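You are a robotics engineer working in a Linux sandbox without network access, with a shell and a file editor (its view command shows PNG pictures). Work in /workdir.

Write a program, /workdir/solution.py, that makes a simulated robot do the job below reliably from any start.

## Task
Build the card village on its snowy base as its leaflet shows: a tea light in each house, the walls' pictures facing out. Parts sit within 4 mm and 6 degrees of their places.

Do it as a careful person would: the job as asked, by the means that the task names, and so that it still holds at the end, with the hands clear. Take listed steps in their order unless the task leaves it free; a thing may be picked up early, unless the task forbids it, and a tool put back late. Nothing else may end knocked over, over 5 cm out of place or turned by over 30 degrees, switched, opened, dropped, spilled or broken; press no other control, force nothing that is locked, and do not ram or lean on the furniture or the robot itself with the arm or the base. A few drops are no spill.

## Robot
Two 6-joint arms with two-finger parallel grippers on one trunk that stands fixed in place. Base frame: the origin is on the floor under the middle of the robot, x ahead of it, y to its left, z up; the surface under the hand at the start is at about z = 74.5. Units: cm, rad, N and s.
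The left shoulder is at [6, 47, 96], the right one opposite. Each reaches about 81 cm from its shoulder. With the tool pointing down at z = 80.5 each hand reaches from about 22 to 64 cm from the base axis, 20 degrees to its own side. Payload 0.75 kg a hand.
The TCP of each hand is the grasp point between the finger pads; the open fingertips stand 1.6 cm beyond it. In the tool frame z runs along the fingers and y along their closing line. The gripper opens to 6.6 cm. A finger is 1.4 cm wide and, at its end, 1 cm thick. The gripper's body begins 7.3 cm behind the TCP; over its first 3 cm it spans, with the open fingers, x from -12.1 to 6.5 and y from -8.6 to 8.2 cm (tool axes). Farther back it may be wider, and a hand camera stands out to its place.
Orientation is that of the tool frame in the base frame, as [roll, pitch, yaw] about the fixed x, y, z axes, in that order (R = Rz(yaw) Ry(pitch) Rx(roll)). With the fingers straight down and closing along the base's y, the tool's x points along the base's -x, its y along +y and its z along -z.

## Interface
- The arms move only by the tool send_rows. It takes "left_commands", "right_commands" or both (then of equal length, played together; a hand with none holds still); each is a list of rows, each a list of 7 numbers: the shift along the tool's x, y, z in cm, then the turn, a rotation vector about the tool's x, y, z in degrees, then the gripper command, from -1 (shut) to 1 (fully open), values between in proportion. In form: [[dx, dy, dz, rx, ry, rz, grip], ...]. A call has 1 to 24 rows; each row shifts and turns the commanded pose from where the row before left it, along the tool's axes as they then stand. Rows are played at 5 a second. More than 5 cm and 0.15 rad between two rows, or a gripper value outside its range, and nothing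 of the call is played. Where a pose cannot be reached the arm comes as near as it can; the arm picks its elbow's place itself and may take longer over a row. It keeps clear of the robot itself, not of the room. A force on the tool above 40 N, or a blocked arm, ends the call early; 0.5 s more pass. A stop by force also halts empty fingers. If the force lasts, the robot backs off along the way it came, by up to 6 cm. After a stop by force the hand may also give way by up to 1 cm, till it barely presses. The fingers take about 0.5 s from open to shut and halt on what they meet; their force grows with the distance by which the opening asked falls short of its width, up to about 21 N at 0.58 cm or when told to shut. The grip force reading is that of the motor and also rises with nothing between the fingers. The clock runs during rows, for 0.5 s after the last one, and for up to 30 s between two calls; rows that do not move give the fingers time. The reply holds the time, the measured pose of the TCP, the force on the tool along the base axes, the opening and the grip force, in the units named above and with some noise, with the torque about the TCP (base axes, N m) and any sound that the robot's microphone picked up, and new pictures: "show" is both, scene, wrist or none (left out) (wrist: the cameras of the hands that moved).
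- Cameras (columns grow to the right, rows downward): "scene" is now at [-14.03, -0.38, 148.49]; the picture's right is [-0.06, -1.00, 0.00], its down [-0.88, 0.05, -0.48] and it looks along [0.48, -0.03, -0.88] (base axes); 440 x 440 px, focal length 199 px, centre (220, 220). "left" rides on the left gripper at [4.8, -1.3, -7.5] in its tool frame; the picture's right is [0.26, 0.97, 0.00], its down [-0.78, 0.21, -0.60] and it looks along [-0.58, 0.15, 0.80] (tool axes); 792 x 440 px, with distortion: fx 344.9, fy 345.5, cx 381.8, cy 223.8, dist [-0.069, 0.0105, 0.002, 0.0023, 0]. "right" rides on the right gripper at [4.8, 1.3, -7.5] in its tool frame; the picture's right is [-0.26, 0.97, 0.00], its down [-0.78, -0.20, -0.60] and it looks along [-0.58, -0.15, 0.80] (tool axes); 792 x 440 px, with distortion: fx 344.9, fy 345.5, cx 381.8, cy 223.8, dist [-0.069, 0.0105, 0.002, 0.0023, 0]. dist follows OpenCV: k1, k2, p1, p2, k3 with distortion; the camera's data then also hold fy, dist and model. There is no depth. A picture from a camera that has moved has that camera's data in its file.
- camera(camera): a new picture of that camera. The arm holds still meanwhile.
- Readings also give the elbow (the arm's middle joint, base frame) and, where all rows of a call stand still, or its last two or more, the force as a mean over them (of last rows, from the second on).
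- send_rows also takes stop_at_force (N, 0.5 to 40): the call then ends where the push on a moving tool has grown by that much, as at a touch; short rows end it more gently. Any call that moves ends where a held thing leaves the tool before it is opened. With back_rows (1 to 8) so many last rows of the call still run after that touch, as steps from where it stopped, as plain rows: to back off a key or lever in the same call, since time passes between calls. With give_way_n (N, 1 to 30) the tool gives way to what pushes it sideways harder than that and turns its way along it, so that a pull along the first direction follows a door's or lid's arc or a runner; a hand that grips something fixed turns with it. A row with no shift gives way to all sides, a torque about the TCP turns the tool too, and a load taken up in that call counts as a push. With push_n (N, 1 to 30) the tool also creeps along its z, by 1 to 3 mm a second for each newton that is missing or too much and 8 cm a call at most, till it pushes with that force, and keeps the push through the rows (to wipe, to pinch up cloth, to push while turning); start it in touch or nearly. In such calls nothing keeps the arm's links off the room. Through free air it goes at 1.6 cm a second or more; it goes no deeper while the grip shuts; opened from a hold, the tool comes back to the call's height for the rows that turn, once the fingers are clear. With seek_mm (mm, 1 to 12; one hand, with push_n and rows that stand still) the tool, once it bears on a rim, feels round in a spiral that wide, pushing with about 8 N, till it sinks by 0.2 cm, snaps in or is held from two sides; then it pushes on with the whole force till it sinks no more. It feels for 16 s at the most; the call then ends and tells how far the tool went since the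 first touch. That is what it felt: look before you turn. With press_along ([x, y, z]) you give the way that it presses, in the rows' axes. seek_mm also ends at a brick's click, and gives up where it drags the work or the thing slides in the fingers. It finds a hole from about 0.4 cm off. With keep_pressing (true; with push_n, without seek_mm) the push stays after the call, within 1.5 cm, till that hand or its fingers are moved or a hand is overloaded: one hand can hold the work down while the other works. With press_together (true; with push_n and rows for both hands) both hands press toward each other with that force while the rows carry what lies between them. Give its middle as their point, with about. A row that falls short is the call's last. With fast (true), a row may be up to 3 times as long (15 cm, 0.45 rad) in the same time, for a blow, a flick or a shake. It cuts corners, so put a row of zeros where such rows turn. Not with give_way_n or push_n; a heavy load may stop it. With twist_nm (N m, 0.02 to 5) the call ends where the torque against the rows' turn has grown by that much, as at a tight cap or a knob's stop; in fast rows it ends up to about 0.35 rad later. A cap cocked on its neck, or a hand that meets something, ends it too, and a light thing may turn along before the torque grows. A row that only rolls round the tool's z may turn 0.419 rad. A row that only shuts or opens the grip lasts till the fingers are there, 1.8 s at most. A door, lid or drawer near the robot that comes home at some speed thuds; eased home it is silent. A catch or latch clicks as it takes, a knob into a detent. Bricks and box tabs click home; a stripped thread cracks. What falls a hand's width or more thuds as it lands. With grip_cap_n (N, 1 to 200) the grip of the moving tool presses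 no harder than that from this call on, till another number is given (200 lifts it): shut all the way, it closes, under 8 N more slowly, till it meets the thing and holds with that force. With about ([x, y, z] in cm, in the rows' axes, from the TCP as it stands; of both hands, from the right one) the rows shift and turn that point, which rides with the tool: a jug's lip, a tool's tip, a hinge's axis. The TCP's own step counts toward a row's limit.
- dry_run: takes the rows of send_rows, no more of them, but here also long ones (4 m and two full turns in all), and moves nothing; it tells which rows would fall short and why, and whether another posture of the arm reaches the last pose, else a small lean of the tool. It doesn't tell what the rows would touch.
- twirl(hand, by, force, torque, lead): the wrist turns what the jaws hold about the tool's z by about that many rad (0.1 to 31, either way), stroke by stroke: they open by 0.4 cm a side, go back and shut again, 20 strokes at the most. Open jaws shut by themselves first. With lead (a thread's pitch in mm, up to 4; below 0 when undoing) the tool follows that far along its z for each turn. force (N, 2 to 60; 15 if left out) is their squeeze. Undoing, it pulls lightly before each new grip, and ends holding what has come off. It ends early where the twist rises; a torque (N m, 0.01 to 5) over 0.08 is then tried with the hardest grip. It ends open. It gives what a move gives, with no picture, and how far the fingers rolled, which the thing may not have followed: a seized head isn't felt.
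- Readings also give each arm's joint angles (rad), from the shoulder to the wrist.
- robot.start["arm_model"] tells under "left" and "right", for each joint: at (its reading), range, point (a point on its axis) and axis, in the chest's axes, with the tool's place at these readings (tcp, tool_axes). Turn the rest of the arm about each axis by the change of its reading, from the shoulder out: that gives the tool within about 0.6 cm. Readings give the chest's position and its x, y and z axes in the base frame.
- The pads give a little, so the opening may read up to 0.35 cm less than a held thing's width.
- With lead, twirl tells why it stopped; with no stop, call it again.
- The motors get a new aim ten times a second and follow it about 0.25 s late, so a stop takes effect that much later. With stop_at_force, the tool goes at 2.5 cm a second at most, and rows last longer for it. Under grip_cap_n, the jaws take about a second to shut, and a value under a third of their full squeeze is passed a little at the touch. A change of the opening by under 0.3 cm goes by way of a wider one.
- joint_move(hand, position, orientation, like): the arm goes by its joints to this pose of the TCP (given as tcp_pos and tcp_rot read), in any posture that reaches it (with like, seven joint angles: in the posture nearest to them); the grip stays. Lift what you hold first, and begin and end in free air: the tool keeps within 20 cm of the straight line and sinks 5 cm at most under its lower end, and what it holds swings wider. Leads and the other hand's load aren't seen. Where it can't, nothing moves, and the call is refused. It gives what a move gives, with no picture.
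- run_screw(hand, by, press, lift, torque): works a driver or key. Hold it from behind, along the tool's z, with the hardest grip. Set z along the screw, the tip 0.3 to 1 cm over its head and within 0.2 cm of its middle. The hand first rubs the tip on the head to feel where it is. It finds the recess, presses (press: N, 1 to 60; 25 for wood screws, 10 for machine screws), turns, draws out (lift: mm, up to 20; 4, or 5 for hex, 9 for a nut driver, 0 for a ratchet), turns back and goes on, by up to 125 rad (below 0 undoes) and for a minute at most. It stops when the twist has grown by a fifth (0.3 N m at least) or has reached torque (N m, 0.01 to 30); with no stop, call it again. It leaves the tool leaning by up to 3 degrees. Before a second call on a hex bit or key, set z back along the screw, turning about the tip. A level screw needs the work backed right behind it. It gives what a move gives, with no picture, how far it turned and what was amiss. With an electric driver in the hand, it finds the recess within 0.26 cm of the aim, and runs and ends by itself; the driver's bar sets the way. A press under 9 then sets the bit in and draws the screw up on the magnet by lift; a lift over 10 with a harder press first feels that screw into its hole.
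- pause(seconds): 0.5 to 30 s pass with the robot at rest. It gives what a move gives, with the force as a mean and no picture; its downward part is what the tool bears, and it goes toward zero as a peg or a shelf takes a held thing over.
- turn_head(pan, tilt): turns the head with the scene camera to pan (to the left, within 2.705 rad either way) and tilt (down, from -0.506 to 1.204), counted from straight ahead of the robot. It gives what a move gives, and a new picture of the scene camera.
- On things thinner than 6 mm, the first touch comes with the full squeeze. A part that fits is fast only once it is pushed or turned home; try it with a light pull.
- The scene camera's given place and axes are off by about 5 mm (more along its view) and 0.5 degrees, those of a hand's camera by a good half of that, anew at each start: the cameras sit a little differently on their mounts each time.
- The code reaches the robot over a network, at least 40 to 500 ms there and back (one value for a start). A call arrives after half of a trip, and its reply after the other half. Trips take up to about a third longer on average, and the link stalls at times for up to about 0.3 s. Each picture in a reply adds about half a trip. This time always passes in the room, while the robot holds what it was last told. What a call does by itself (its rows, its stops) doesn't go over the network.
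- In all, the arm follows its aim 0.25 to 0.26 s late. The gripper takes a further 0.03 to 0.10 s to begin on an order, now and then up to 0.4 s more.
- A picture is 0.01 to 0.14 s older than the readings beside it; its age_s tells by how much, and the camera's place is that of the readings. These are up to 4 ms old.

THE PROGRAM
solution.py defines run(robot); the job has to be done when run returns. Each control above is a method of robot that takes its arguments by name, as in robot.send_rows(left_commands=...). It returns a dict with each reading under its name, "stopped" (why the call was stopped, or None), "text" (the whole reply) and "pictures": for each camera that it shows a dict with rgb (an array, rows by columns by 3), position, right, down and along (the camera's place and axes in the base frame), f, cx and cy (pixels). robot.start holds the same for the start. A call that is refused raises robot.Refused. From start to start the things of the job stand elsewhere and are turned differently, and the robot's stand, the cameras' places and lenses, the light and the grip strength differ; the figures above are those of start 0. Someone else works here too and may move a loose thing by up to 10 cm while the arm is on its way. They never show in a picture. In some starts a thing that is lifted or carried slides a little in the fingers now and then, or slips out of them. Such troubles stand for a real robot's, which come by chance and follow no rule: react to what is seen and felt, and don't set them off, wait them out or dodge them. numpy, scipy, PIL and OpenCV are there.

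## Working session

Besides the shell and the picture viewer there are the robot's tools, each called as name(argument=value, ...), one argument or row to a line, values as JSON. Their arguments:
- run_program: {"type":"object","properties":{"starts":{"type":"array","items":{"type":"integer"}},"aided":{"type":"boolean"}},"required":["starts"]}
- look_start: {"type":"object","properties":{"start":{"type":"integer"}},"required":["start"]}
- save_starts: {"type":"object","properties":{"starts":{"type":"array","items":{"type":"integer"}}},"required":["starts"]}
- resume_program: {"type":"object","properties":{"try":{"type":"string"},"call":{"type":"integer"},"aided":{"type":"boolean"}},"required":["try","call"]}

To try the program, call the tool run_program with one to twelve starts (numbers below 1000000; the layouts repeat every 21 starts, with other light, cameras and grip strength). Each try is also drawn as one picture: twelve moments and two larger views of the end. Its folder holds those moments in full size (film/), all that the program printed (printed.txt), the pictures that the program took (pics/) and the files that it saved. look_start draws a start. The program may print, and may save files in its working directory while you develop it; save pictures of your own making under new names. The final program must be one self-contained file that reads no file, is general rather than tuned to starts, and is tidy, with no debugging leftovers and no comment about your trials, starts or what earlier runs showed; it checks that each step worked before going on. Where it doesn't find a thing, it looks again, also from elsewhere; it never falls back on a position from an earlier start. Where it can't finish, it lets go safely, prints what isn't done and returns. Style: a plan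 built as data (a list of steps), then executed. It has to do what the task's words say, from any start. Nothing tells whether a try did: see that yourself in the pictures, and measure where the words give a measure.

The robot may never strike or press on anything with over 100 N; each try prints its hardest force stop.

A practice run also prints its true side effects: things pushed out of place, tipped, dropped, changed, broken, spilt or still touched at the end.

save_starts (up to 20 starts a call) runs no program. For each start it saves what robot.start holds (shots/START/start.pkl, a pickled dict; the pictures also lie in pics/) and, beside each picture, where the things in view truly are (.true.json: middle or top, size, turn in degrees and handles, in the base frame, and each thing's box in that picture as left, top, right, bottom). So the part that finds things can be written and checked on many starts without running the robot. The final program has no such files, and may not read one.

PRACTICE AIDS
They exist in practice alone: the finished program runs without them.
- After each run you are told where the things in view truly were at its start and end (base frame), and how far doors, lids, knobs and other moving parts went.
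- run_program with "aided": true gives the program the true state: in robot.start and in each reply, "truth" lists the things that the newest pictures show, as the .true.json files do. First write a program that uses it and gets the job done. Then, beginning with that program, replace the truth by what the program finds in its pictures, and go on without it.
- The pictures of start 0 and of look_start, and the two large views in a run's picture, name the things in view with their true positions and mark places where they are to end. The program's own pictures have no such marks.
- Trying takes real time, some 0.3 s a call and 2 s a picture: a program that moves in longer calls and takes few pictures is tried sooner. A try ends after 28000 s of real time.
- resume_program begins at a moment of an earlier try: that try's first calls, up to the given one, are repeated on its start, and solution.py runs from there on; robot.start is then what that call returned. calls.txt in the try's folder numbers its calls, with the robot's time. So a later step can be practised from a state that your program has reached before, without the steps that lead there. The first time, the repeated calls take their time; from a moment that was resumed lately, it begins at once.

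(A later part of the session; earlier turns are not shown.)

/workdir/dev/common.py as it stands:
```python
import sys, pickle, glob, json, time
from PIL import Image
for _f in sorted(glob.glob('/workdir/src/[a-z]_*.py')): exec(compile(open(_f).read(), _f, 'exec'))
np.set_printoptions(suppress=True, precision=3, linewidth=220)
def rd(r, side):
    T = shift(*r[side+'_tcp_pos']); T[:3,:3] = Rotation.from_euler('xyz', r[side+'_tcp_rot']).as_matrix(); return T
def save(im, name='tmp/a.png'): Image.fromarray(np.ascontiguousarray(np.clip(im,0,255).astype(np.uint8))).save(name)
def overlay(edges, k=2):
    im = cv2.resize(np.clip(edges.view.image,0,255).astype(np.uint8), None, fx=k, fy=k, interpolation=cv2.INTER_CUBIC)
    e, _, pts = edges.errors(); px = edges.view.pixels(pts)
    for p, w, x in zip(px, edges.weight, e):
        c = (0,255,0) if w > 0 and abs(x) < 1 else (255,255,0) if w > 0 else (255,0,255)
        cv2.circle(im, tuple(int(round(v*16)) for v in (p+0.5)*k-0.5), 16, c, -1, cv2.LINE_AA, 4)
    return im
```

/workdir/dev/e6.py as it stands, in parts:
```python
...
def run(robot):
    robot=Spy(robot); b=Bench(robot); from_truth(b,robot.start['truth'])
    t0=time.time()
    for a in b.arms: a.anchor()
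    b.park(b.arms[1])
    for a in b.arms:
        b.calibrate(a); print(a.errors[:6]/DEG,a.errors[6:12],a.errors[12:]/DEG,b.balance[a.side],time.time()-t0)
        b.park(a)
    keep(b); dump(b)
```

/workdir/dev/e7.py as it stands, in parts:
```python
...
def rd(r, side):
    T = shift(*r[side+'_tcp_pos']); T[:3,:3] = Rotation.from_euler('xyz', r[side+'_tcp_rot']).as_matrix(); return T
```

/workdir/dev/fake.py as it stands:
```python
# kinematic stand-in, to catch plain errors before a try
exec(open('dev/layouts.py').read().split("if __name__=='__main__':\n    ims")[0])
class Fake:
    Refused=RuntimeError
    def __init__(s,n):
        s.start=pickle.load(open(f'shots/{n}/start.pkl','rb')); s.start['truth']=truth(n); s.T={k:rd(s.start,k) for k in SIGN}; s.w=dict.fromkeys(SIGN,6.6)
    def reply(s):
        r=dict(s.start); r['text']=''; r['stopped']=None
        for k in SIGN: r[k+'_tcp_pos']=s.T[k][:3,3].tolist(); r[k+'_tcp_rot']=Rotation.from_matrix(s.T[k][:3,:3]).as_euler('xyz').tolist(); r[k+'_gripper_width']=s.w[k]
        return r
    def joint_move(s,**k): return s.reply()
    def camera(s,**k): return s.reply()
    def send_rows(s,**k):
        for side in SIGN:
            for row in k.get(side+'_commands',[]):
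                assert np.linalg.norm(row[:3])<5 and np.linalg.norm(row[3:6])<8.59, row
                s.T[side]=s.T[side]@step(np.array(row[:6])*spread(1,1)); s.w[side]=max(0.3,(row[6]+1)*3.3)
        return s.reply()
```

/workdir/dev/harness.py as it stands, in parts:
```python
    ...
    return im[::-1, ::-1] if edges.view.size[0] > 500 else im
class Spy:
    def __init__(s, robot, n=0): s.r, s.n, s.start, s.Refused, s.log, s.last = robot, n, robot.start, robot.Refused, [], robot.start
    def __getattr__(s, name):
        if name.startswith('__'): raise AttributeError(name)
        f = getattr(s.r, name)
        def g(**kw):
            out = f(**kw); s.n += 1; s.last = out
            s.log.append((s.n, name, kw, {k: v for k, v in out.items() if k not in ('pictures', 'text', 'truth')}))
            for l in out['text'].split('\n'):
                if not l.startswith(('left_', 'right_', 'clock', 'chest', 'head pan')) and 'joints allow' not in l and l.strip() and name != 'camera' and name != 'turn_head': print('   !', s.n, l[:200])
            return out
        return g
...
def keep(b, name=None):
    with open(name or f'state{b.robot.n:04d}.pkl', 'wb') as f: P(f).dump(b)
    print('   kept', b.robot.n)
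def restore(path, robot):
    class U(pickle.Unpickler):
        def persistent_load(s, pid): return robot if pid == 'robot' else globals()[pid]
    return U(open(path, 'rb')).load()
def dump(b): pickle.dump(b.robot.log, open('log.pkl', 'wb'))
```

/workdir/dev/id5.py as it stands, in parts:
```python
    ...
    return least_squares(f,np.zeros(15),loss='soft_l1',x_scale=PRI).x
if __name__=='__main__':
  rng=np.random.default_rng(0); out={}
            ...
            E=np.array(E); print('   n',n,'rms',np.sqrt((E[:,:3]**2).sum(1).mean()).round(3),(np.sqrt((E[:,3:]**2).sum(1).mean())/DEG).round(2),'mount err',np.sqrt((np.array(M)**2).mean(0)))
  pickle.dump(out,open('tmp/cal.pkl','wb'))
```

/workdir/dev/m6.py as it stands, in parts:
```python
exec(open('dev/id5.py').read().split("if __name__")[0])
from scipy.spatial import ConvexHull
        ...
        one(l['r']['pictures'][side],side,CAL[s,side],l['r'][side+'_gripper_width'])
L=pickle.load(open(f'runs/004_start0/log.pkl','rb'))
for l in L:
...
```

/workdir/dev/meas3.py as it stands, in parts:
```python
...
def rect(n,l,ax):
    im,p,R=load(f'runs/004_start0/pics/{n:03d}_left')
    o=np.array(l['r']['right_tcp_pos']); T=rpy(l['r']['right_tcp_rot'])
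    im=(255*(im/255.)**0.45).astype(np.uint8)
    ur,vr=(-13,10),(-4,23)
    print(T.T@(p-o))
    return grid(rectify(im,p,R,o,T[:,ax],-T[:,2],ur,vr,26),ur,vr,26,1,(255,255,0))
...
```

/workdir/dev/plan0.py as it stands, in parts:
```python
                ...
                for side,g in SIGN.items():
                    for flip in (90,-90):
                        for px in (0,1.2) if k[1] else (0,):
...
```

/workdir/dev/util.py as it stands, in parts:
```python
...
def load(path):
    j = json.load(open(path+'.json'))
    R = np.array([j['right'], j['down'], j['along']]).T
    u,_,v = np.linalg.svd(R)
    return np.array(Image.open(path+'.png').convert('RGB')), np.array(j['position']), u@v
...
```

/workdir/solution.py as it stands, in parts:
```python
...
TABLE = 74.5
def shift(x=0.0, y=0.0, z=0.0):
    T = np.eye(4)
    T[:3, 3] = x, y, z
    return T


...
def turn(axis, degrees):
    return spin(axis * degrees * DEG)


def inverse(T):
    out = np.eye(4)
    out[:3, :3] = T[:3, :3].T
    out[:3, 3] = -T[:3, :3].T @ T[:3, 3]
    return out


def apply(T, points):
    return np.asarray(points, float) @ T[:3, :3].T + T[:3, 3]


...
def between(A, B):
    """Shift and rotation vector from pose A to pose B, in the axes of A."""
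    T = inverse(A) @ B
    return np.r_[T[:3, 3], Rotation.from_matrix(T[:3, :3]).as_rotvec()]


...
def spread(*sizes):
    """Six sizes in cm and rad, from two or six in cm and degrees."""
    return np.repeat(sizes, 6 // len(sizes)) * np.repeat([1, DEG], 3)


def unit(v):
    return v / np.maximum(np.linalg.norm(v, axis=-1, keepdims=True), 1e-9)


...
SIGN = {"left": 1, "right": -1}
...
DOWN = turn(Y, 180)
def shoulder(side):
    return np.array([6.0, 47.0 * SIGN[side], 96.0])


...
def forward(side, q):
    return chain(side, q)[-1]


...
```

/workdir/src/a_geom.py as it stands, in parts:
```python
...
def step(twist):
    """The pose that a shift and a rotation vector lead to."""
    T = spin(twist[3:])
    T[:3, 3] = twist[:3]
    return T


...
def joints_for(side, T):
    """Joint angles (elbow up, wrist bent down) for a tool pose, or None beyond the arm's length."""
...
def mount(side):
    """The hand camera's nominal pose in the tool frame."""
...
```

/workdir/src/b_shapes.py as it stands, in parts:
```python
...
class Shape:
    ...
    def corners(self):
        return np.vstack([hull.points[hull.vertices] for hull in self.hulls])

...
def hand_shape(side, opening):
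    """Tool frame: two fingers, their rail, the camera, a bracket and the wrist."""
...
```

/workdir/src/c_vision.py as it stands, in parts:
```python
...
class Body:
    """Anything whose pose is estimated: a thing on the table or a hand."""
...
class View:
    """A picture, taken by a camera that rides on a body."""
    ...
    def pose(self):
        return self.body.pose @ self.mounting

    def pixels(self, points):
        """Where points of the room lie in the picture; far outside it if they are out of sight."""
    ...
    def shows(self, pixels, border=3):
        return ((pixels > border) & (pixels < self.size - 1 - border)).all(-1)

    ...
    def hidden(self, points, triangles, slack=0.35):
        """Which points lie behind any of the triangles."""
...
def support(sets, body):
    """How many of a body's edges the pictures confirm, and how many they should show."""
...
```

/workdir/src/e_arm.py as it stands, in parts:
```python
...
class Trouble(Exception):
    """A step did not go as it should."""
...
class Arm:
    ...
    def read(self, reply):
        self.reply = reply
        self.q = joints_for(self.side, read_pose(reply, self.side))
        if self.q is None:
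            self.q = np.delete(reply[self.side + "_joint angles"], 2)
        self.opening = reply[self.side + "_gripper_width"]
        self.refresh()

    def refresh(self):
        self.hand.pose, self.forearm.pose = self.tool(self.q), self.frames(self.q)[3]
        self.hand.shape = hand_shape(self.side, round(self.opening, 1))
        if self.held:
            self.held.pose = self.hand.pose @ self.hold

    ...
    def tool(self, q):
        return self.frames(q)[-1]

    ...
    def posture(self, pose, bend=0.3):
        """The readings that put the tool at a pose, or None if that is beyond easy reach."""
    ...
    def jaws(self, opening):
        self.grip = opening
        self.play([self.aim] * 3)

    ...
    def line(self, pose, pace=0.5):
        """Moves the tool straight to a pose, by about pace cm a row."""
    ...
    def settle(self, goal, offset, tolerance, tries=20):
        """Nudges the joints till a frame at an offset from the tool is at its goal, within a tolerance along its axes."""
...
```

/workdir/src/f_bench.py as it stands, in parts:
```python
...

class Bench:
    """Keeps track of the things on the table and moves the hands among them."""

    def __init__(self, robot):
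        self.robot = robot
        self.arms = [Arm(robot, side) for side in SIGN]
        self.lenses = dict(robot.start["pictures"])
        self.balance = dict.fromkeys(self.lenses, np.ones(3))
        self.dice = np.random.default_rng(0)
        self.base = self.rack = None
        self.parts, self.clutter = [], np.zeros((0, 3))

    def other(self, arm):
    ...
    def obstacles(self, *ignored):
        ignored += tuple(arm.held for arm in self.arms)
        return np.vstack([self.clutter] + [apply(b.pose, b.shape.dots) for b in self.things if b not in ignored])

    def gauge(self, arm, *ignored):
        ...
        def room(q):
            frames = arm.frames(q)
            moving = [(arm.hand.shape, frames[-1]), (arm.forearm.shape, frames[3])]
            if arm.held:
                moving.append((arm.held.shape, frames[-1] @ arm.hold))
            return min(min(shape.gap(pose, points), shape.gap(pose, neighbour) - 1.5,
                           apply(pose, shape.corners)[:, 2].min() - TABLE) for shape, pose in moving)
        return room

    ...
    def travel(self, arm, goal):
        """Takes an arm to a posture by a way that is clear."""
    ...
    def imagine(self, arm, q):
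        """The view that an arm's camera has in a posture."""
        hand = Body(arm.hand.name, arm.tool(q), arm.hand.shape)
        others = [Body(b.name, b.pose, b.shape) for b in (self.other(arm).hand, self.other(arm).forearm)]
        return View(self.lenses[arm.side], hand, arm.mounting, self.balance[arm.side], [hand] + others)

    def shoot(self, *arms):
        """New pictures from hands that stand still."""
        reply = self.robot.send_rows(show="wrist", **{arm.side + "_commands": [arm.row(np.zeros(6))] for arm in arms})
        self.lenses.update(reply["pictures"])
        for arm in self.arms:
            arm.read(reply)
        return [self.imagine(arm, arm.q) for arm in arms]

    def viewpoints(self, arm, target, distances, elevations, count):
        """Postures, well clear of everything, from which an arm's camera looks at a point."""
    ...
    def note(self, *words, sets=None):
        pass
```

```bash
cd /workdir && python3 - <<'EOF'
s=open('src/f_bench.py').read()
s=s.replace('''class Bench:
''','''LEDGE = 18.8, 84.0      # front edge and top of the robot's own platform
ROBOT = np.vstack([box(LEDGE[:1], range(-60, 61), LEDGE[1:])]
                  + [shoulder(side) + box(range(-9, 10, 3), range(-9, 10, 3), range(-12, 7, 3)) for side in SIGN])


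class Bench:
''').replace("np.vstack([self.clutter] +","np.vstack([ROBOT, self.clutter] +").replace('''            return min(min(shape.gap(pose, points), shape.gap(pose, neighbour) - 1.5,
                           apply(pose, shape.corners)[:, 2].min() - TABLE) for shape, pose in moving)
''','''            corners = np.vstack([apply(pose, shape.corners) for shape, pose in moving])
            gaps = [min(shape.gap(pose, points), shape.gap(pose, neighbour) - 1.5) for shape, pose in moving]
            return min(*gaps, corners[:, 2].min() - self.floor, (corners[:, ::2] - LEDGE).max(1).min())
''').replace("        self.base = self.rack = None\n","        self.base = self.rack = None\n        self.floor = TABLE + 12       # till the things are found, the hands stay above them all\n")
open('src/f_bench.py','w').write(s)
s=open('dev/e6.py').read()
s=s.replace("    keep(b); dump(b)","    b.floor=TABLE; keep(b); dump(b)")
open('dev/e6.py','w').write(s)
EOF
cat src/*.py dev/harness.py dev/e6.py > solution.py
```

```text
(no output)
```

run_program(
  starts=[0],
  aided=true,
)

```text
start 0: the program ran to its end; ended at 217 s after 55 calls; force stops 0; side effects: none; picture: runs/011_start0/film.png
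truly, at the start (base frame, cm): village base middle [36.4, -2.8, 75.4], turned -81.0 degrees; battery tea light middle [64.0, 9.4, 76.3], turned 20.0 degrees; snowy roof middle [41.1, 21.0, 77.5], turned -87.0 degrees; door wall middle [49.8, -6.3, 79.6], turned -90.0 degrees; gable wall middle [56.1, 0.0, 79.6], turned -90.0 degrees; window wall middle [50.0, 18.9, 78.0], turned -90.0 degrees; window wall middle [49.7, -23.1, 78.0], turned -90.0 degrees; battery tea light middle [32.0, -27.8, 76.3], turned -111.0 degrees; snowy roof middle [40.5, -25.5, 77.5], turned -95.0 degrees; door wall middle [56.2, 16.8, 80.6], turned -90.0 degrees; gable wall middle [56.0, -16.8, 80.6], turned -90.0 degrees; window wall middle [56.0, -8.4, 79.0], turned -90.0 degrees; window wall middle [49.9, 2.1, 79.0], turned -90.0 degrees; short fir half middle [50.0, 10.5, 78.5], turned -90.0 degrees; tall fir half middle [56.1, 8.4, 79.7], turned -90.0 degrees; short fir half middle [49.8, -14.7, 78.5], turned -90.0 degrees
truly, at the end (base frame, cm): village base middle [36.4, -2.8, 75.4], turned -81.0 degrees; battery tea light middle [64.0, 9.4, 76.3], turned 20.0 degrees; snowy roof middle [41.1, 21.0, 77.5], turned -87.0 degrees; door wall middle [49.8, -6.3, 79.6], turned -90.0 degrees; gable wall middle [56.1, 0.0, 79.6], turned -90.0 degrees; window wall middle [50.0, 18.9, 78.0], turned -90.0 degrees; window wall middle [49.7, -23.1, 78.0], turned -90.0 degrees; battery tea light middle [32.0, -27.8, 76.3], turned -111.0 degrees; snowy roof middle [40.5, -25.5, 77.5], turned -95.0 degrees; door wall middle [56.2, 16.8, 80.6], turned -90.0 degrees; gable wall middle [56.0, -16.8, 80.6], turned -90.0 degrees; window wall middle [56.0, -8.4, 79.0], turned -90.0 degrees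; window wall middle [49.9, 2.1, 79.0], turned -90.0 degrees; short fir half middle [50.0, 10.5, 78.5], turned -90.0 degrees; tall fir half middle [56.1, 8.4, 79.7], turned -90.0 degrees; short fir half middle [49.8, -14.7, 78.5], turned -90.0 degrees
7 calibrate left 572 575 [0.76 2.12]
11 calibrate left 623 712 [0.45 0.53]
15 calibrate left 601 646 [0.46 0.80]
19 calibrate left 652 677 [0.32 0.34]
22 calibrate left 611 720 [0.26 0.19]
26 calibrate left 664 690 [0.13 0.23]
[-0.17 -0.3   0.27  0.65  1.73  0.69] [ 0.77  0.06  0.05 -0.08 -0.15 -0.48] [0.01 0.1  0.07] [0.89 0.9  0.9 ] 93.66762685775757
33 calibrate right 725 744 [0.60 3.21]
37 calibrate right 613 694 [0.40 0.67]
41 calibrate right 620 700 [0.26 0.57]
45 calibrate right 640 723 [0.07 0.27]
49 calibrate right 640 702 [0.16 0.34]
53 calibrate right 600 699 [0.08 0.17]
[-0.43 -0.28  0.07  2.11  0.61  1.56] [ 0.37 -0.29 -0.12 -0.02  0.12 -0.04] [-0.36  0.29  0.24] [0.9  0.89 0.9 ] 199.4058599472046
   kept 55
```

```bash
cd /workdir && cat >> src/f_bench.py <<'EOF'

    def look(self, *arms, reaches=(8, 5, 3, 1.5)):
        """Takes pictures and corrects the hands, their loads and the things by them."""
        views = self.shoot(*arms)
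        hands = {arm: view.body for arm, view in zip(arms, views)}
        ties = [Tie(hand, hand.pose, (0.12, 0.2)) for hand in hands.values()]
        ties += self.ties([thing for thing in self.things if all(thing is not arm.held for arm in self.arms)])
        for arm in self.arms:
            if arm.held:
                ties.append(Tie(arm.held, arm.hold if arm in hands else arm.held.pose, (0.3, 0.1, 0.3, 1.5, 3, 1.5), hands.get(arm)))
        sets, covariance = fit(views, self.things, self.parts, ties, reaches)
        for arm, hand in hands.items():
            arm.trim = hand.pose @ inverse(arm.hand.pose) @ arm.trim
        for arm in self.arms:
            if arm.held:
                arm.hold = inverse(arm.tool(arm.q)) @ arm.held.pose
            arm.refresh()
        return sets, covariance

    def watch(self, arm, part, pose):
        """Takes an arm to where its camera sees a part at a pose well, and the base."""
        places = self.viewpoints(arm, apply(pose, (0, 0, 1.5)), (17, 26), (15, 60), 40)
        edges = part.shape.edges[::3]
        points, normals = apply(pose, edges[:, :3]), edges[:, 6:9] @ pose[:3, :3].T
        marks = apply(self.base.pose, self.base.shape.edges[::12, :3])
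        triangles = np.vstack([apply(b.pose, b.shape.triangles) for b in self.parts if b is not part])

        def worth(q):
            view = self.imagine(arm, q)
            blockers = np.vstack([triangles] + [apply(b.pose, b.shape.triangles) for b in view.arms])
            seen, known = (view.shows(view.pixels(p), 15) & ~view.hidden(p, blockers) for p in (points, marks))
            rays = view.pose[:3, 3] - points
            facing = np.clip((unit(rays) * normals).sum(1), 0, 0.6)
            return (seen * facing / np.linalg.norm(rays, axis=1)).sum() * min(known.sum() + 5, 25) / (1 + 0.05 * abs(q - arm.q).sum())
        if not places:
            raise Trouble(f"the {arm.side} hand has no place to watch from")
        self.travel(arm, max(places, key=worth))
EOF
python3 - <<'EOF'
s=open('/workdir/dev/harness.py').read()
s=s.replace("out = f(**kw); s.n += 1","t=time.time(); out = f(**kw); CLOCK['pic' if out.get('pictures') else 'move']+=time.time()-t; s.n += 1").replace("class Spy:","CLOCK=dict(pic=0,move=0,t0=time.time())\nclass Spy:")
s=s.replace("def dump(b): ","def dump(b): print('real',round(time.time()-CLOCK['t0']),'pic',round(CLOCK['pic']),'move',round(CLOCK['move']),'cpu',round(time.process_time())); ")
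open('/workdir/dev/harness.py','w').write(s)
EOF
cat > dev/e8.py <<'EOF'

def tw(A,B): return between(A,B)/spread(1,1)
def experiment(b):
    L,R=b.arms; c=b.parts[6]; b.base.doubt=0.03; b.rack.doubt=0.03
    g=shift(0,0,8.5)@turn(Y,-10)@turn(Z,90)@DOWN
    print('cam side',apply(c.pose@g,(4.8,0,-7.5)))
    L.jaws(2.0)
    b.travel(L,L.posture(c.pose@g@shift(z=-4.5)))
    sets,cov=b.look(L); b.note('pre',support(sets,c),tw(np.eye(4),L.trim),sets=sets)
    L.line(c.pose@g); b.note('line',tw(L.hand.pose,c.pose@g))
    n=b.robot.n; ok=L.settle(c.pose@g,np.eye(4),(0.2,0.1,0.2,1,2,1)); b.note('settle',ok,b.robot.n-n,tw(L.hand.pose,c.pose@g))
    L.jaws(0); b.note('shut',L.opening,L.reply['left_grip_force'],tw(L.hand.pose,c.pose@g),L.reply['left_force'])
    L.held,L.hold=c,inverse(L.hand.pose)@c.pose; home=c.pose; c.seat=None
    sets,cov=b.look(L); b.note('held',support(sets,c),tw(inverse(g),L.hold),sets=sets)
    for h in (0.5,1.2,2.5):
        L.line(shift(z=h)@home@inverse(L.hold)); b.note('lift',h,L.opening,tw(home,c.pose),L.reply['left_force'])
    sets,cov=b.look(L); b.note('lifted',support(sets,c),tw(inverse(g),L.hold),sets=sets)
    goal=b.base.pose@shift(4.9,1.2-2.95); L.trim=np.eye(4); L.refresh()
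    print('goal posture',L.posture(goal@inverse(L.hold)))
    b.travel(L,L.posture(shift(z=3.5)@goal@inverse(L.hold)))
    b.watch(R,c,shift(z=2)@goal)
    for k in range(2):
        sets,cov=b.look(L,R); b.note('hover',support(sets[:1],c),support(sets[1:],c),tw(inverse(g),L.hold),np.sqrt(np.diag(cov[c]))/spread(1,1),tw(goal,c.pose),sets=sets)
    keep(b)
def run(robot):
    robot=Spy(robot,55); b=restore('/workdir/runs/011_start0/state0055.pkl',robot)
    try: experiment(b)
    finally: dump(b)
EOF
cat src/*.py dev/harness.py dev/e8.py > solution.py
cat > dev/dry.py <<'EOF'
# run solution.py's experiment on the kinematic stand-in, from a kept state
import os,sys; os.chdir('/workdir')
exec(open('dev/fake.py').read())
exec(open('dev/harness.py').read()); exec(open(sys.argv[1]).read())
F=Fake(int(sys.argv[3]) if len(sys.argv)>3 else 0); b=restore(sys.argv[2],Spy(F))
for a in b.arms: F.T[a.side]=forward(a.side,a.aim); F.w[a.side]=a.opening
os.chdir('tmp'); experiment(b)
EOF
python3 dev/dry.py dev/e8.py runs/011_start0/state0055.pkl 2>&1 | tail -20
```

```text
cam side [51.34 18.16 91.77]
4 pre [7.00 177.00] [-0.07 -0.01 0.02 -0.00 0.03 -0.00]
5 line [0.22 0.47 0.38 -0.43 0.94 -0.80]
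12 settle True 7 [0.09 -0.10 0.04 -0.05 0.32 -0.31]
13 shut 0.30 0.00 [0.09 -0.10 0.04 -0.05 0.32 -0.31] [0.00 -0.60 -0.90]
14 held [0.00 153.00] [0.10 -0.14 -0.02 -0.37 0.05 0.25]
15 lift 0.50 0.30 [0.52 1.09 3.00 2.54 -1.26 0.18] [0.00 -0.60 -0.90]
16 lift 1.20 0.30 [0.15 0.14 1.59 0.33 -0.31 -0.26] [0.00 -0.60 -0.90]
17 lift 2.50 0.30 [0.43 1.03 4.99 2.59 -1.16 0.18] [0.00 -0.60 -0.90]
18 lifted [0.00 153.00] [0.10 -0.14 -0.02 -0.37 0.05 0.25]
goal posture [1.07 1.03 0.63 0.04 1.29 1.2 ]
24 hover [0.00 153.00] [0.00 163.00] [0.11 -0.14 -0.02 -0.37 0.05 0.26] [0.28 0.13 0.31 1.51 3.00 1.51] [0.53 0.21 4.39 0.60 -1.11 0.13]
25 hover [0.00 152.00] [1.00 164.00] [0.15 -0.14 -0.02 -0.38 0.12 0.29] [0.17 0.14 0.31 1.51 2.93 1.50] [0.59 0.22 4.41 0.60 -1.03 0.15]
   kept 25
```

```bash
cd /workdir && sed -i 's/for flip in (90,-90)/for flip in (0,180)/' dev/plan0.py && python3 dev/plan0.py && sed -i 's/@turn(Y,-10)@turn(Z,90)@DOWN/@turn(Y,-10)@DOWN/' dev/e8.py && python3 dev/dry.py dev/e8.py runs/011_start0/state0055.pkl 2>&1 | grep -E "cam side|goal|kept|Error|Trouble"; cat src/*.py dev/harness.py dev/e8.py > solution.py
```

```text
 0 l0      r0      l35/5   r0      l0      r0      l15     r20     l0      r0      l20     r0     
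 1 l0      l25     l35     r25     l0      r0      l0      r55     l0      r5      l15     r0     
 2 l40     r0      r25     r0      l5      r0      r0      r0      r30     r0      r45/5   r0     
 3 l35/15  r0      r30     r0      l20     r0      r15     r5      r45     r0      r50/10  r0     
 4 l0      r20     l40/5   r30     l0      r0      l15     r40/5   l0      r0      l25     r10    
 5 l15     r0      r35/5   r0      l0      r0      r20     r15     l10     r0      l45     r0     
 6 l0      r10     l35     r5      l0      r0      l10     r30     l0      r0      l15     r0     
 7 l0      l20     l25     r25     l0      r0      l0      r55     l0      r5      l5      r0     
 8 l0      r10     l40     r10     l0      r0      l10     r30     l0      r0      l15     r0     
 9 l0      r15     l40     r10     l0      r0      l5      r35     l0      r0      l15     r0     
10 l15     r0      r35/5   r0      l0      r0      r20     r15     l10     r0      l45     r0     
11 l0      l15     l20     r20     l0      r0      l0      r50     l0      r5      l0      r0     
12 l0      r5      l30     r0      l0      r0      l0      r20     l0      r0      l10     r0     
13 l40     r0      r30/5   r0      l5      r0      r15     r20     l30     r0      l45/15  r0     
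14 l0      l20     l30     r25     l0      r0      l0      r55     l0      r5      l10     r0     
15 l0      l20     l25     r40     l0      r0      l0      l60     l0      r10     l5      r15    
16 l0      l25     l35     r25     l0      r0      l0      r55     l0      r5      l15     r0     
17 l0      l10     l20     r35     l0      r0      l0      l50     l0      r20     l0      r15    
18 l0      l15     l25     r20     l0      r0      l0      r50     l0      r5      l5      r0     
19 l5      r10     l35/10  r5      l0      r0      l15     r30     l0      r0      l35     r0     
[('door', 'blue'), ('door', 'red'), ('gable', 'red'), ('gable', 'blue'), ('window', 'red'), ('window', 'red'), ('window', 'blue'), ('window', 'blue'), ('short', None), ('short', None), ('tall', None), ('tall', None)]
cam side [56.15 22.88 90.94]
goal posture [ 1.08  1.04  0.6   0.04  1.3  -0.36]
    ends = [(arm.tool(q), min(room(q), 2.2)) for q in (arm.q, goal)]
TypeError: unsupported operand type(s) for +: 'NoneType' and 'float'
```

resume_program(
  try="011_start0",
  call=55,
)

```text
start 0: the program crashed; ended at 239 s after 12 calls; force stops 0; side effects: village blue front is still touched; picture: runs/012_start0/film.png
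truly, at the start (base frame, cm): village base middle [36.4, -2.8, 75.4], turned -81.0 degrees; battery tea light middle [64.0, 9.4, 76.3], turned 20.0 degrees; snowy roof middle [41.1, 21.0, 77.5], turned -87.0 degrees; door wall middle [49.8, -6.3, 79.6], turned -90.0 degrees; gable wall middle [56.1, 0.0, 79.6], turned -90.0 degrees; window wall middle [50.0, 18.9, 78.0], turned -90.0 degrees; window wall middle [49.7, -23.1, 78.0], turned -90.0 degrees; battery tea light middle [32.0, -27.8, 76.3], turned -111.0 degrees; snowy roof middle [40.5, -25.5, 77.5], turned -95.0 degrees; door wall middle [56.2, 16.8, 80.6], turned -90.0 degrees; gable wall middle [56.0, -16.8, 80.6], turned -90.0 degrees; window wall middle [56.0, -8.4, 79.0], turned -90.0 degrees; window wall middle [49.9, 2.1, 79.0], turned -90.0 degrees; short fir half middle [50.0, 10.5, 78.5], turned -90.0 degrees; tall fir half middle [56.1, 8.4, 79.7], turned -90.0 degrees; short fir half middle [49.8, -14.7, 78.5], turned -90.0 degrees
truly, at the end (base frame, cm): village base middle [36.4, -2.8, 75.4], turned -81.0 degrees; battery tea light middle [64.0, 9.4, 76.3], turned 20.0 degrees; snowy roof middle [41.1, 21.0, 77.5], turned -87.0 degrees; door wall middle [49.8, -6.3, 79.6], turned -90.0 degrees; gable wall middle [56.1, 0.0, 79.6], turned -90.0 degrees; window wall middle [50.0, 18.9, 78.0], turned -90.0 degrees; window wall middle [49.7, -23.1, 78.0], turned -90.0 degrees; battery tea light middle [32.0, -27.8, 76.3], turned -111.0 degrees; snowy roof middle [40.5, -25.5, 77.5], turned -95.0 degrees; door wall middle [56.1, 17.0, 82.8], turned -90.0 degrees; gable wall middle [56.0, -16.8, 80.6], turned -90.0 degrees; window wall middle [56.0, -8.4, 79.0], turned -90.0 degrees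; window wall middle [49.9, 2.1, 79.0], turned -90.0 degrees; short fir half middle [49.9, 10.5, 78.5], turned -90.0 degrees; tall fir half middle [56.1, 8.4, 79.7], turned -90.0 degrees; short fir half middle [49.8, -14.7, 78.5], turned -90.0 degrees
cam side [56.15 22.88 90.94]
59 pre [126.00 176.00] [-0.17 0.38 -0.12 0.20 0.04 -0.03]
60 line [-0.07 -0.17 -0.07 0.35 -0.13 0.03]
61 settle True 1 [-0.01 0.09 -0.19 -0.07 -0.25 -0.09]
62 shut 0.23 21.00 [0.03 0.06 -0.24 0.30 -0.07 -0.25] [9.00 -4.70 -1.00]
63 held [89.00 121.00] [-0.03 0.02 0.31 0.15 -0.13 -0.09]
64 lift 0.50 0.23 [-0.02 -0.04 0.49 0.12 0.10 -0.05] [-7.30 2.90 1.00]
65 lift 1.20 0.23 [-0.16 -0.10 0.82 -0.27 0.34 0.09] [0.20 -0.40 -4.40]
66 lift 2.50 0.23 [-0.16 -0.16 2.16 -0.78 0.40 -0.03] [0.30 -0.40 -3.90]
67 lifted [98.00 121.00] [-0.05 0.01 0.35 0.11 -0.22 -0.06]
goal posture [ 1.07  1.05  0.59  0.05  1.31 -0.36]
real 218 pic 8 move 22 cpu 3
Traceback (most recent call last):
  File "solution.py", line 1017, in run
    try: experiment(b)
         ~~~~~~~~~~^^^
  File "solution.py", line 1010, in experiment
    b.travel(L,L.posture(shift(z=3.5)@goal@inverse(L.hold)))
    ~~~~~~~~^^^^^^^^^^^^^^^^^^^^^^^^^^^^^^^^^^^^^^^^^^^^^^^^
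  File "solution.py", line 797, in travel
    ends = [(arm.tool(q), min(room(q), 2.2)) for q in (arm.q, goal)]
             ~~~~~~~~^^^
  File "solution.py", line 638, in tool
    return self.frames(q)[-1]
           ~~~~~~~~~~~^^^
  File "solution.py", line 635, in frames
    return self.trim @ shift(*self.errors[6:9]) @ np.array(chain(self.side, q + self.errors[:6]))
                                                                            ~~^~~~~~~~~~~~~~~~~
TypeError: unsupported operand type(s) for +: 'NoneType' and 'float'
```

```bash
cd /workdir && cat > dev/sh.py <<'EOF'
import sys, numpy as np
from PIL import Image
# sh.py cols scale crop(x0,y0,x1,y1 or -) files...
cols, scale, crop, files = int(sys.argv[1]), float(sys.argv[2]), sys.argv[3], sys.argv[4:]
ims=[]
for f in files:
    im=Image.open(f).convert('RGB')
    if f.endswith(('left.png','right.png')): im=im.rotate(180).resize((1584,880),Image.LANCZOS)
    if crop!='-': im=im.crop(tuple(map(int,crop.split(','))))
    ims.append(im.resize((int(im.size[0]*scale),int(im.size[1]*scale)),Image.LANCZOS))
w,h=max(i.size[0] for i in ims),max(i.size[1] for i in ims)
W=Image.new('RGB',(cols*w,((len(ims)+cols-1)//cols)*h))
for i,im in enumerate(ims): W.paste(im,((i%cols)*w,(i//cols)*h))
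W.save('/workdir/tmp/b.png')
EOF
python3 dev/sh.py 3 0.66 400,0,1200,880 runs/012_start0/o00*.jpg
```

```text
(no output)
```

View /workdir/tmp/b.png

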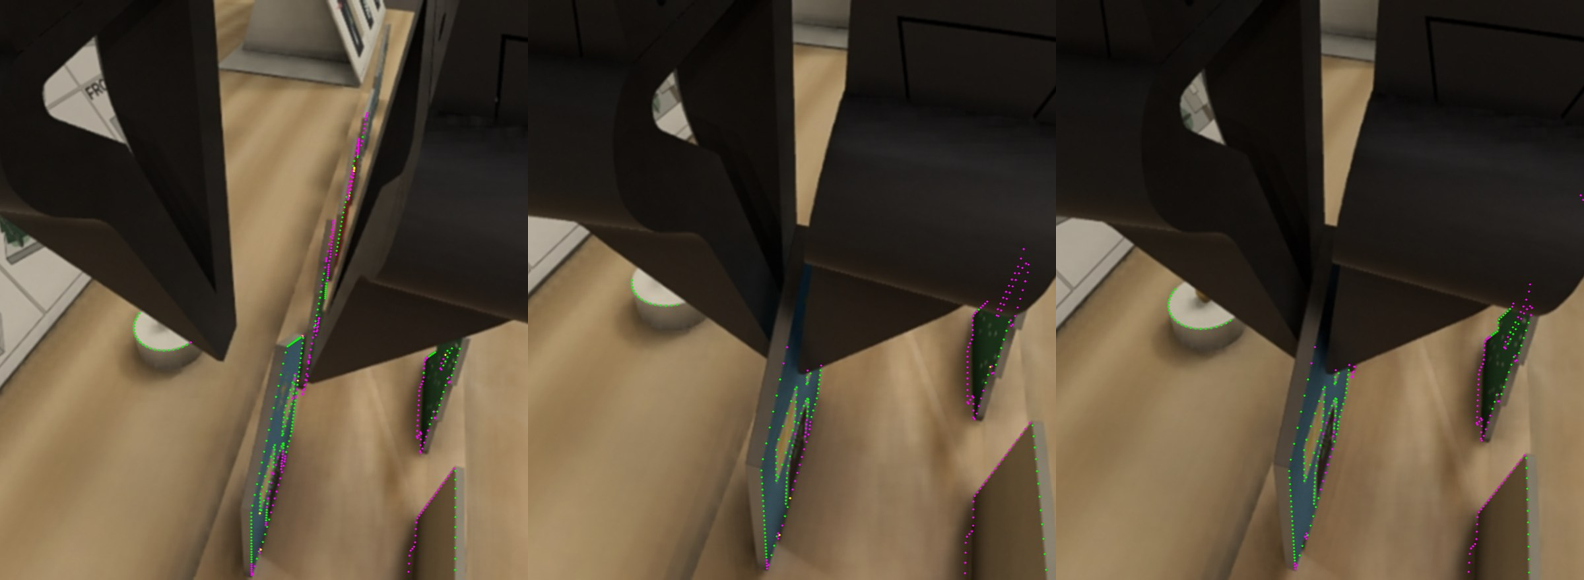

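```bash
cd /workdir && cat > dev/m7.py <<'EOF'
exec(open('dev/id5.py').read().split("if __name__")[0])
CAL=pickle.load(open('tmp/cal.pkl','rb'))
ims=[]
for f in sorted(glob.glob('runs/004_start0/pics/0*_*t.png'))[2:]:
    im=Image.open(f).rotate(180).resize((396,220)); a=np.array(im.convert('RGB')); cv2.putText(a,f[-13:-4],(2,14),0,0.5,(0,255,0),1); ims.append(a)
while len(ims)%4: ims.append(ims[0]*0)
save(np.vstack([np.hstack(ims[i:i+4]) for i in range(0,len(ims),4)]),'tmp/b.png')
L=pickle.load(open('runs/004_start0/log.pkl','rb'))
for l in L: print(l['tag'],l['side'],list(l['r'].get('pictures',{})),l['r']['left_tcp_pos'],l['r']['right_tcp_pos'],l['r']['right_gripper_width'])
EOF
python3 dev/m7.py
```

```text
 right [] [38.52, 16.13, 95.5] [30.09, -34.59, 105.1] 6.63
 left ['left'] [53.88, 13.64, 99.12] [30.05, -34.62, 105.03] 6.63
 left ['left'] [64.77, 14.69, 96.48] [30.04, -34.63, 105.02] 6.63
 left ['left'] [66.6, 14.3, 93.47] [30.03, -34.64, 105.02] 6.63
 left ['left'] [64.86, 4.32, 96.73] [30.02, -34.65, 105.01] 6.63
 left [] [34.97, 29.89, 99.91] [30.0, -34.69, 105.0] 6.63
 left ['left'] [34.64, 13.66, 105.07] [29.99, -34.71, 105.0] 6.63
 right [] [34.71, 13.59, 105.12] [35.0, -8.4, 98.12] 6.63
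 right [] [34.73, 13.57, 105.14] [35.11, -8.25, 98.07] 6.63
 right [] [34.75, 13.55, 105.16] [35.22, -8.18, 98.06] 6.63
 right [] [34.75, 13.54, 105.18] [35.2, -8.16, 98.01] 6.63
 right [] [34.77, 13.53, 105.19] [35.24, -8.03, 98.0] 6.63
 right [] [34.78, 13.51, 105.21] [35.09, -8.11, 98.01] 0.01
 right [] [34.8, 13.49, 105.22] [35.12, -8.09, 98.0] 0.01
 right [] [34.8, 13.44, 105.22] [34.84, -3.69, 101.55] 6.58
 right [] [34.81, 13.42, 105.21] [29.9, -34.86, 104.53] 6.58
```

View /workdir/tmp/b.png

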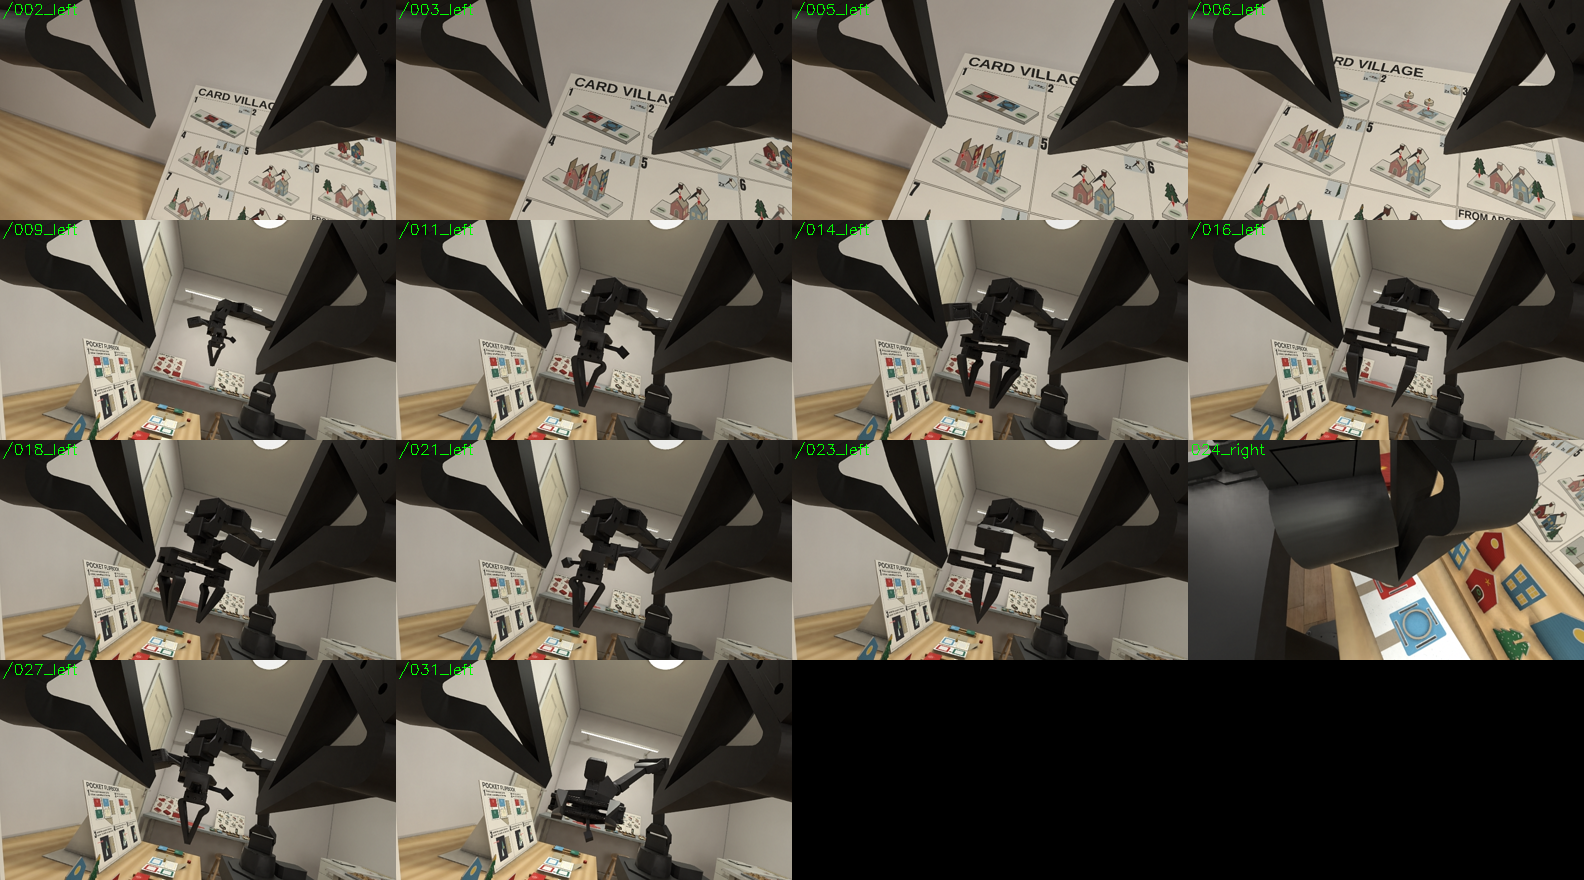

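```bash
cd /workdir && cat > dev/m7.py <<'EOF'
exec(open('dev/id5.py').read().split("if __name__")[0])
CAL=pickle.load(open('tmp/cal.pkl','rb'))
L=pickle.load(open('runs/004_start0/log.pkl','rb'))
def tool(r,side): p=CAL[0,side]; return shift(*p[6:9])@forward(side,joints_for(side,rd(r,side))+p[:6])
ims=[]
for n,i in ((11,7),(16,9),(21,11),(23,12),(27,13),(18,10)):
    r=L[i]['r']; pic=dict(L[6]['r']['pictures']['left']); pic['rgb']=np.array(Image.open('runs/004_start0/pics/%03d_left.png'%n).convert('RGB'))
    v=View(pic,Body('h',tool(r,'left')),mount('left')@step(CAL[0,'left'][9:]))
    T=tool(r,'right'); c=v.pixels(apply(T,[0,0,-9])).round().astype(int); k=2.2; half=120; x0,y0=c-half
    M=np.array([[k,0,-k*x0+(k-1)/2],[0,k,-k*y0+(k-1)/2]],float)
    im=cv2.warpAffine((255*(v.rgb/255)**0.55).astype(np.uint8),M,(528,528),flags=cv2.INTER_CUBIC)
    for h in hand_shape('right',round(r['right_gripper_width'],1)).hulls:
        px=v.pixels(apply(T,h.points))@M[:,:2].T+M[:,2]
        cv2.polylines(im,[(cv2.convexHull(px.astype(np.float32))*16).astype(np.int32)],True,(0,255,0),1,cv2.LINE_AA,4)
    ims.append(im[::-1,::-1])
save(np.vstack([np.hstack(ims[:3]),np.hstack(ims[3:])]),'tmp/b.png')
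EOF
python3 dev/m7.py
```

```text
(no output)
```

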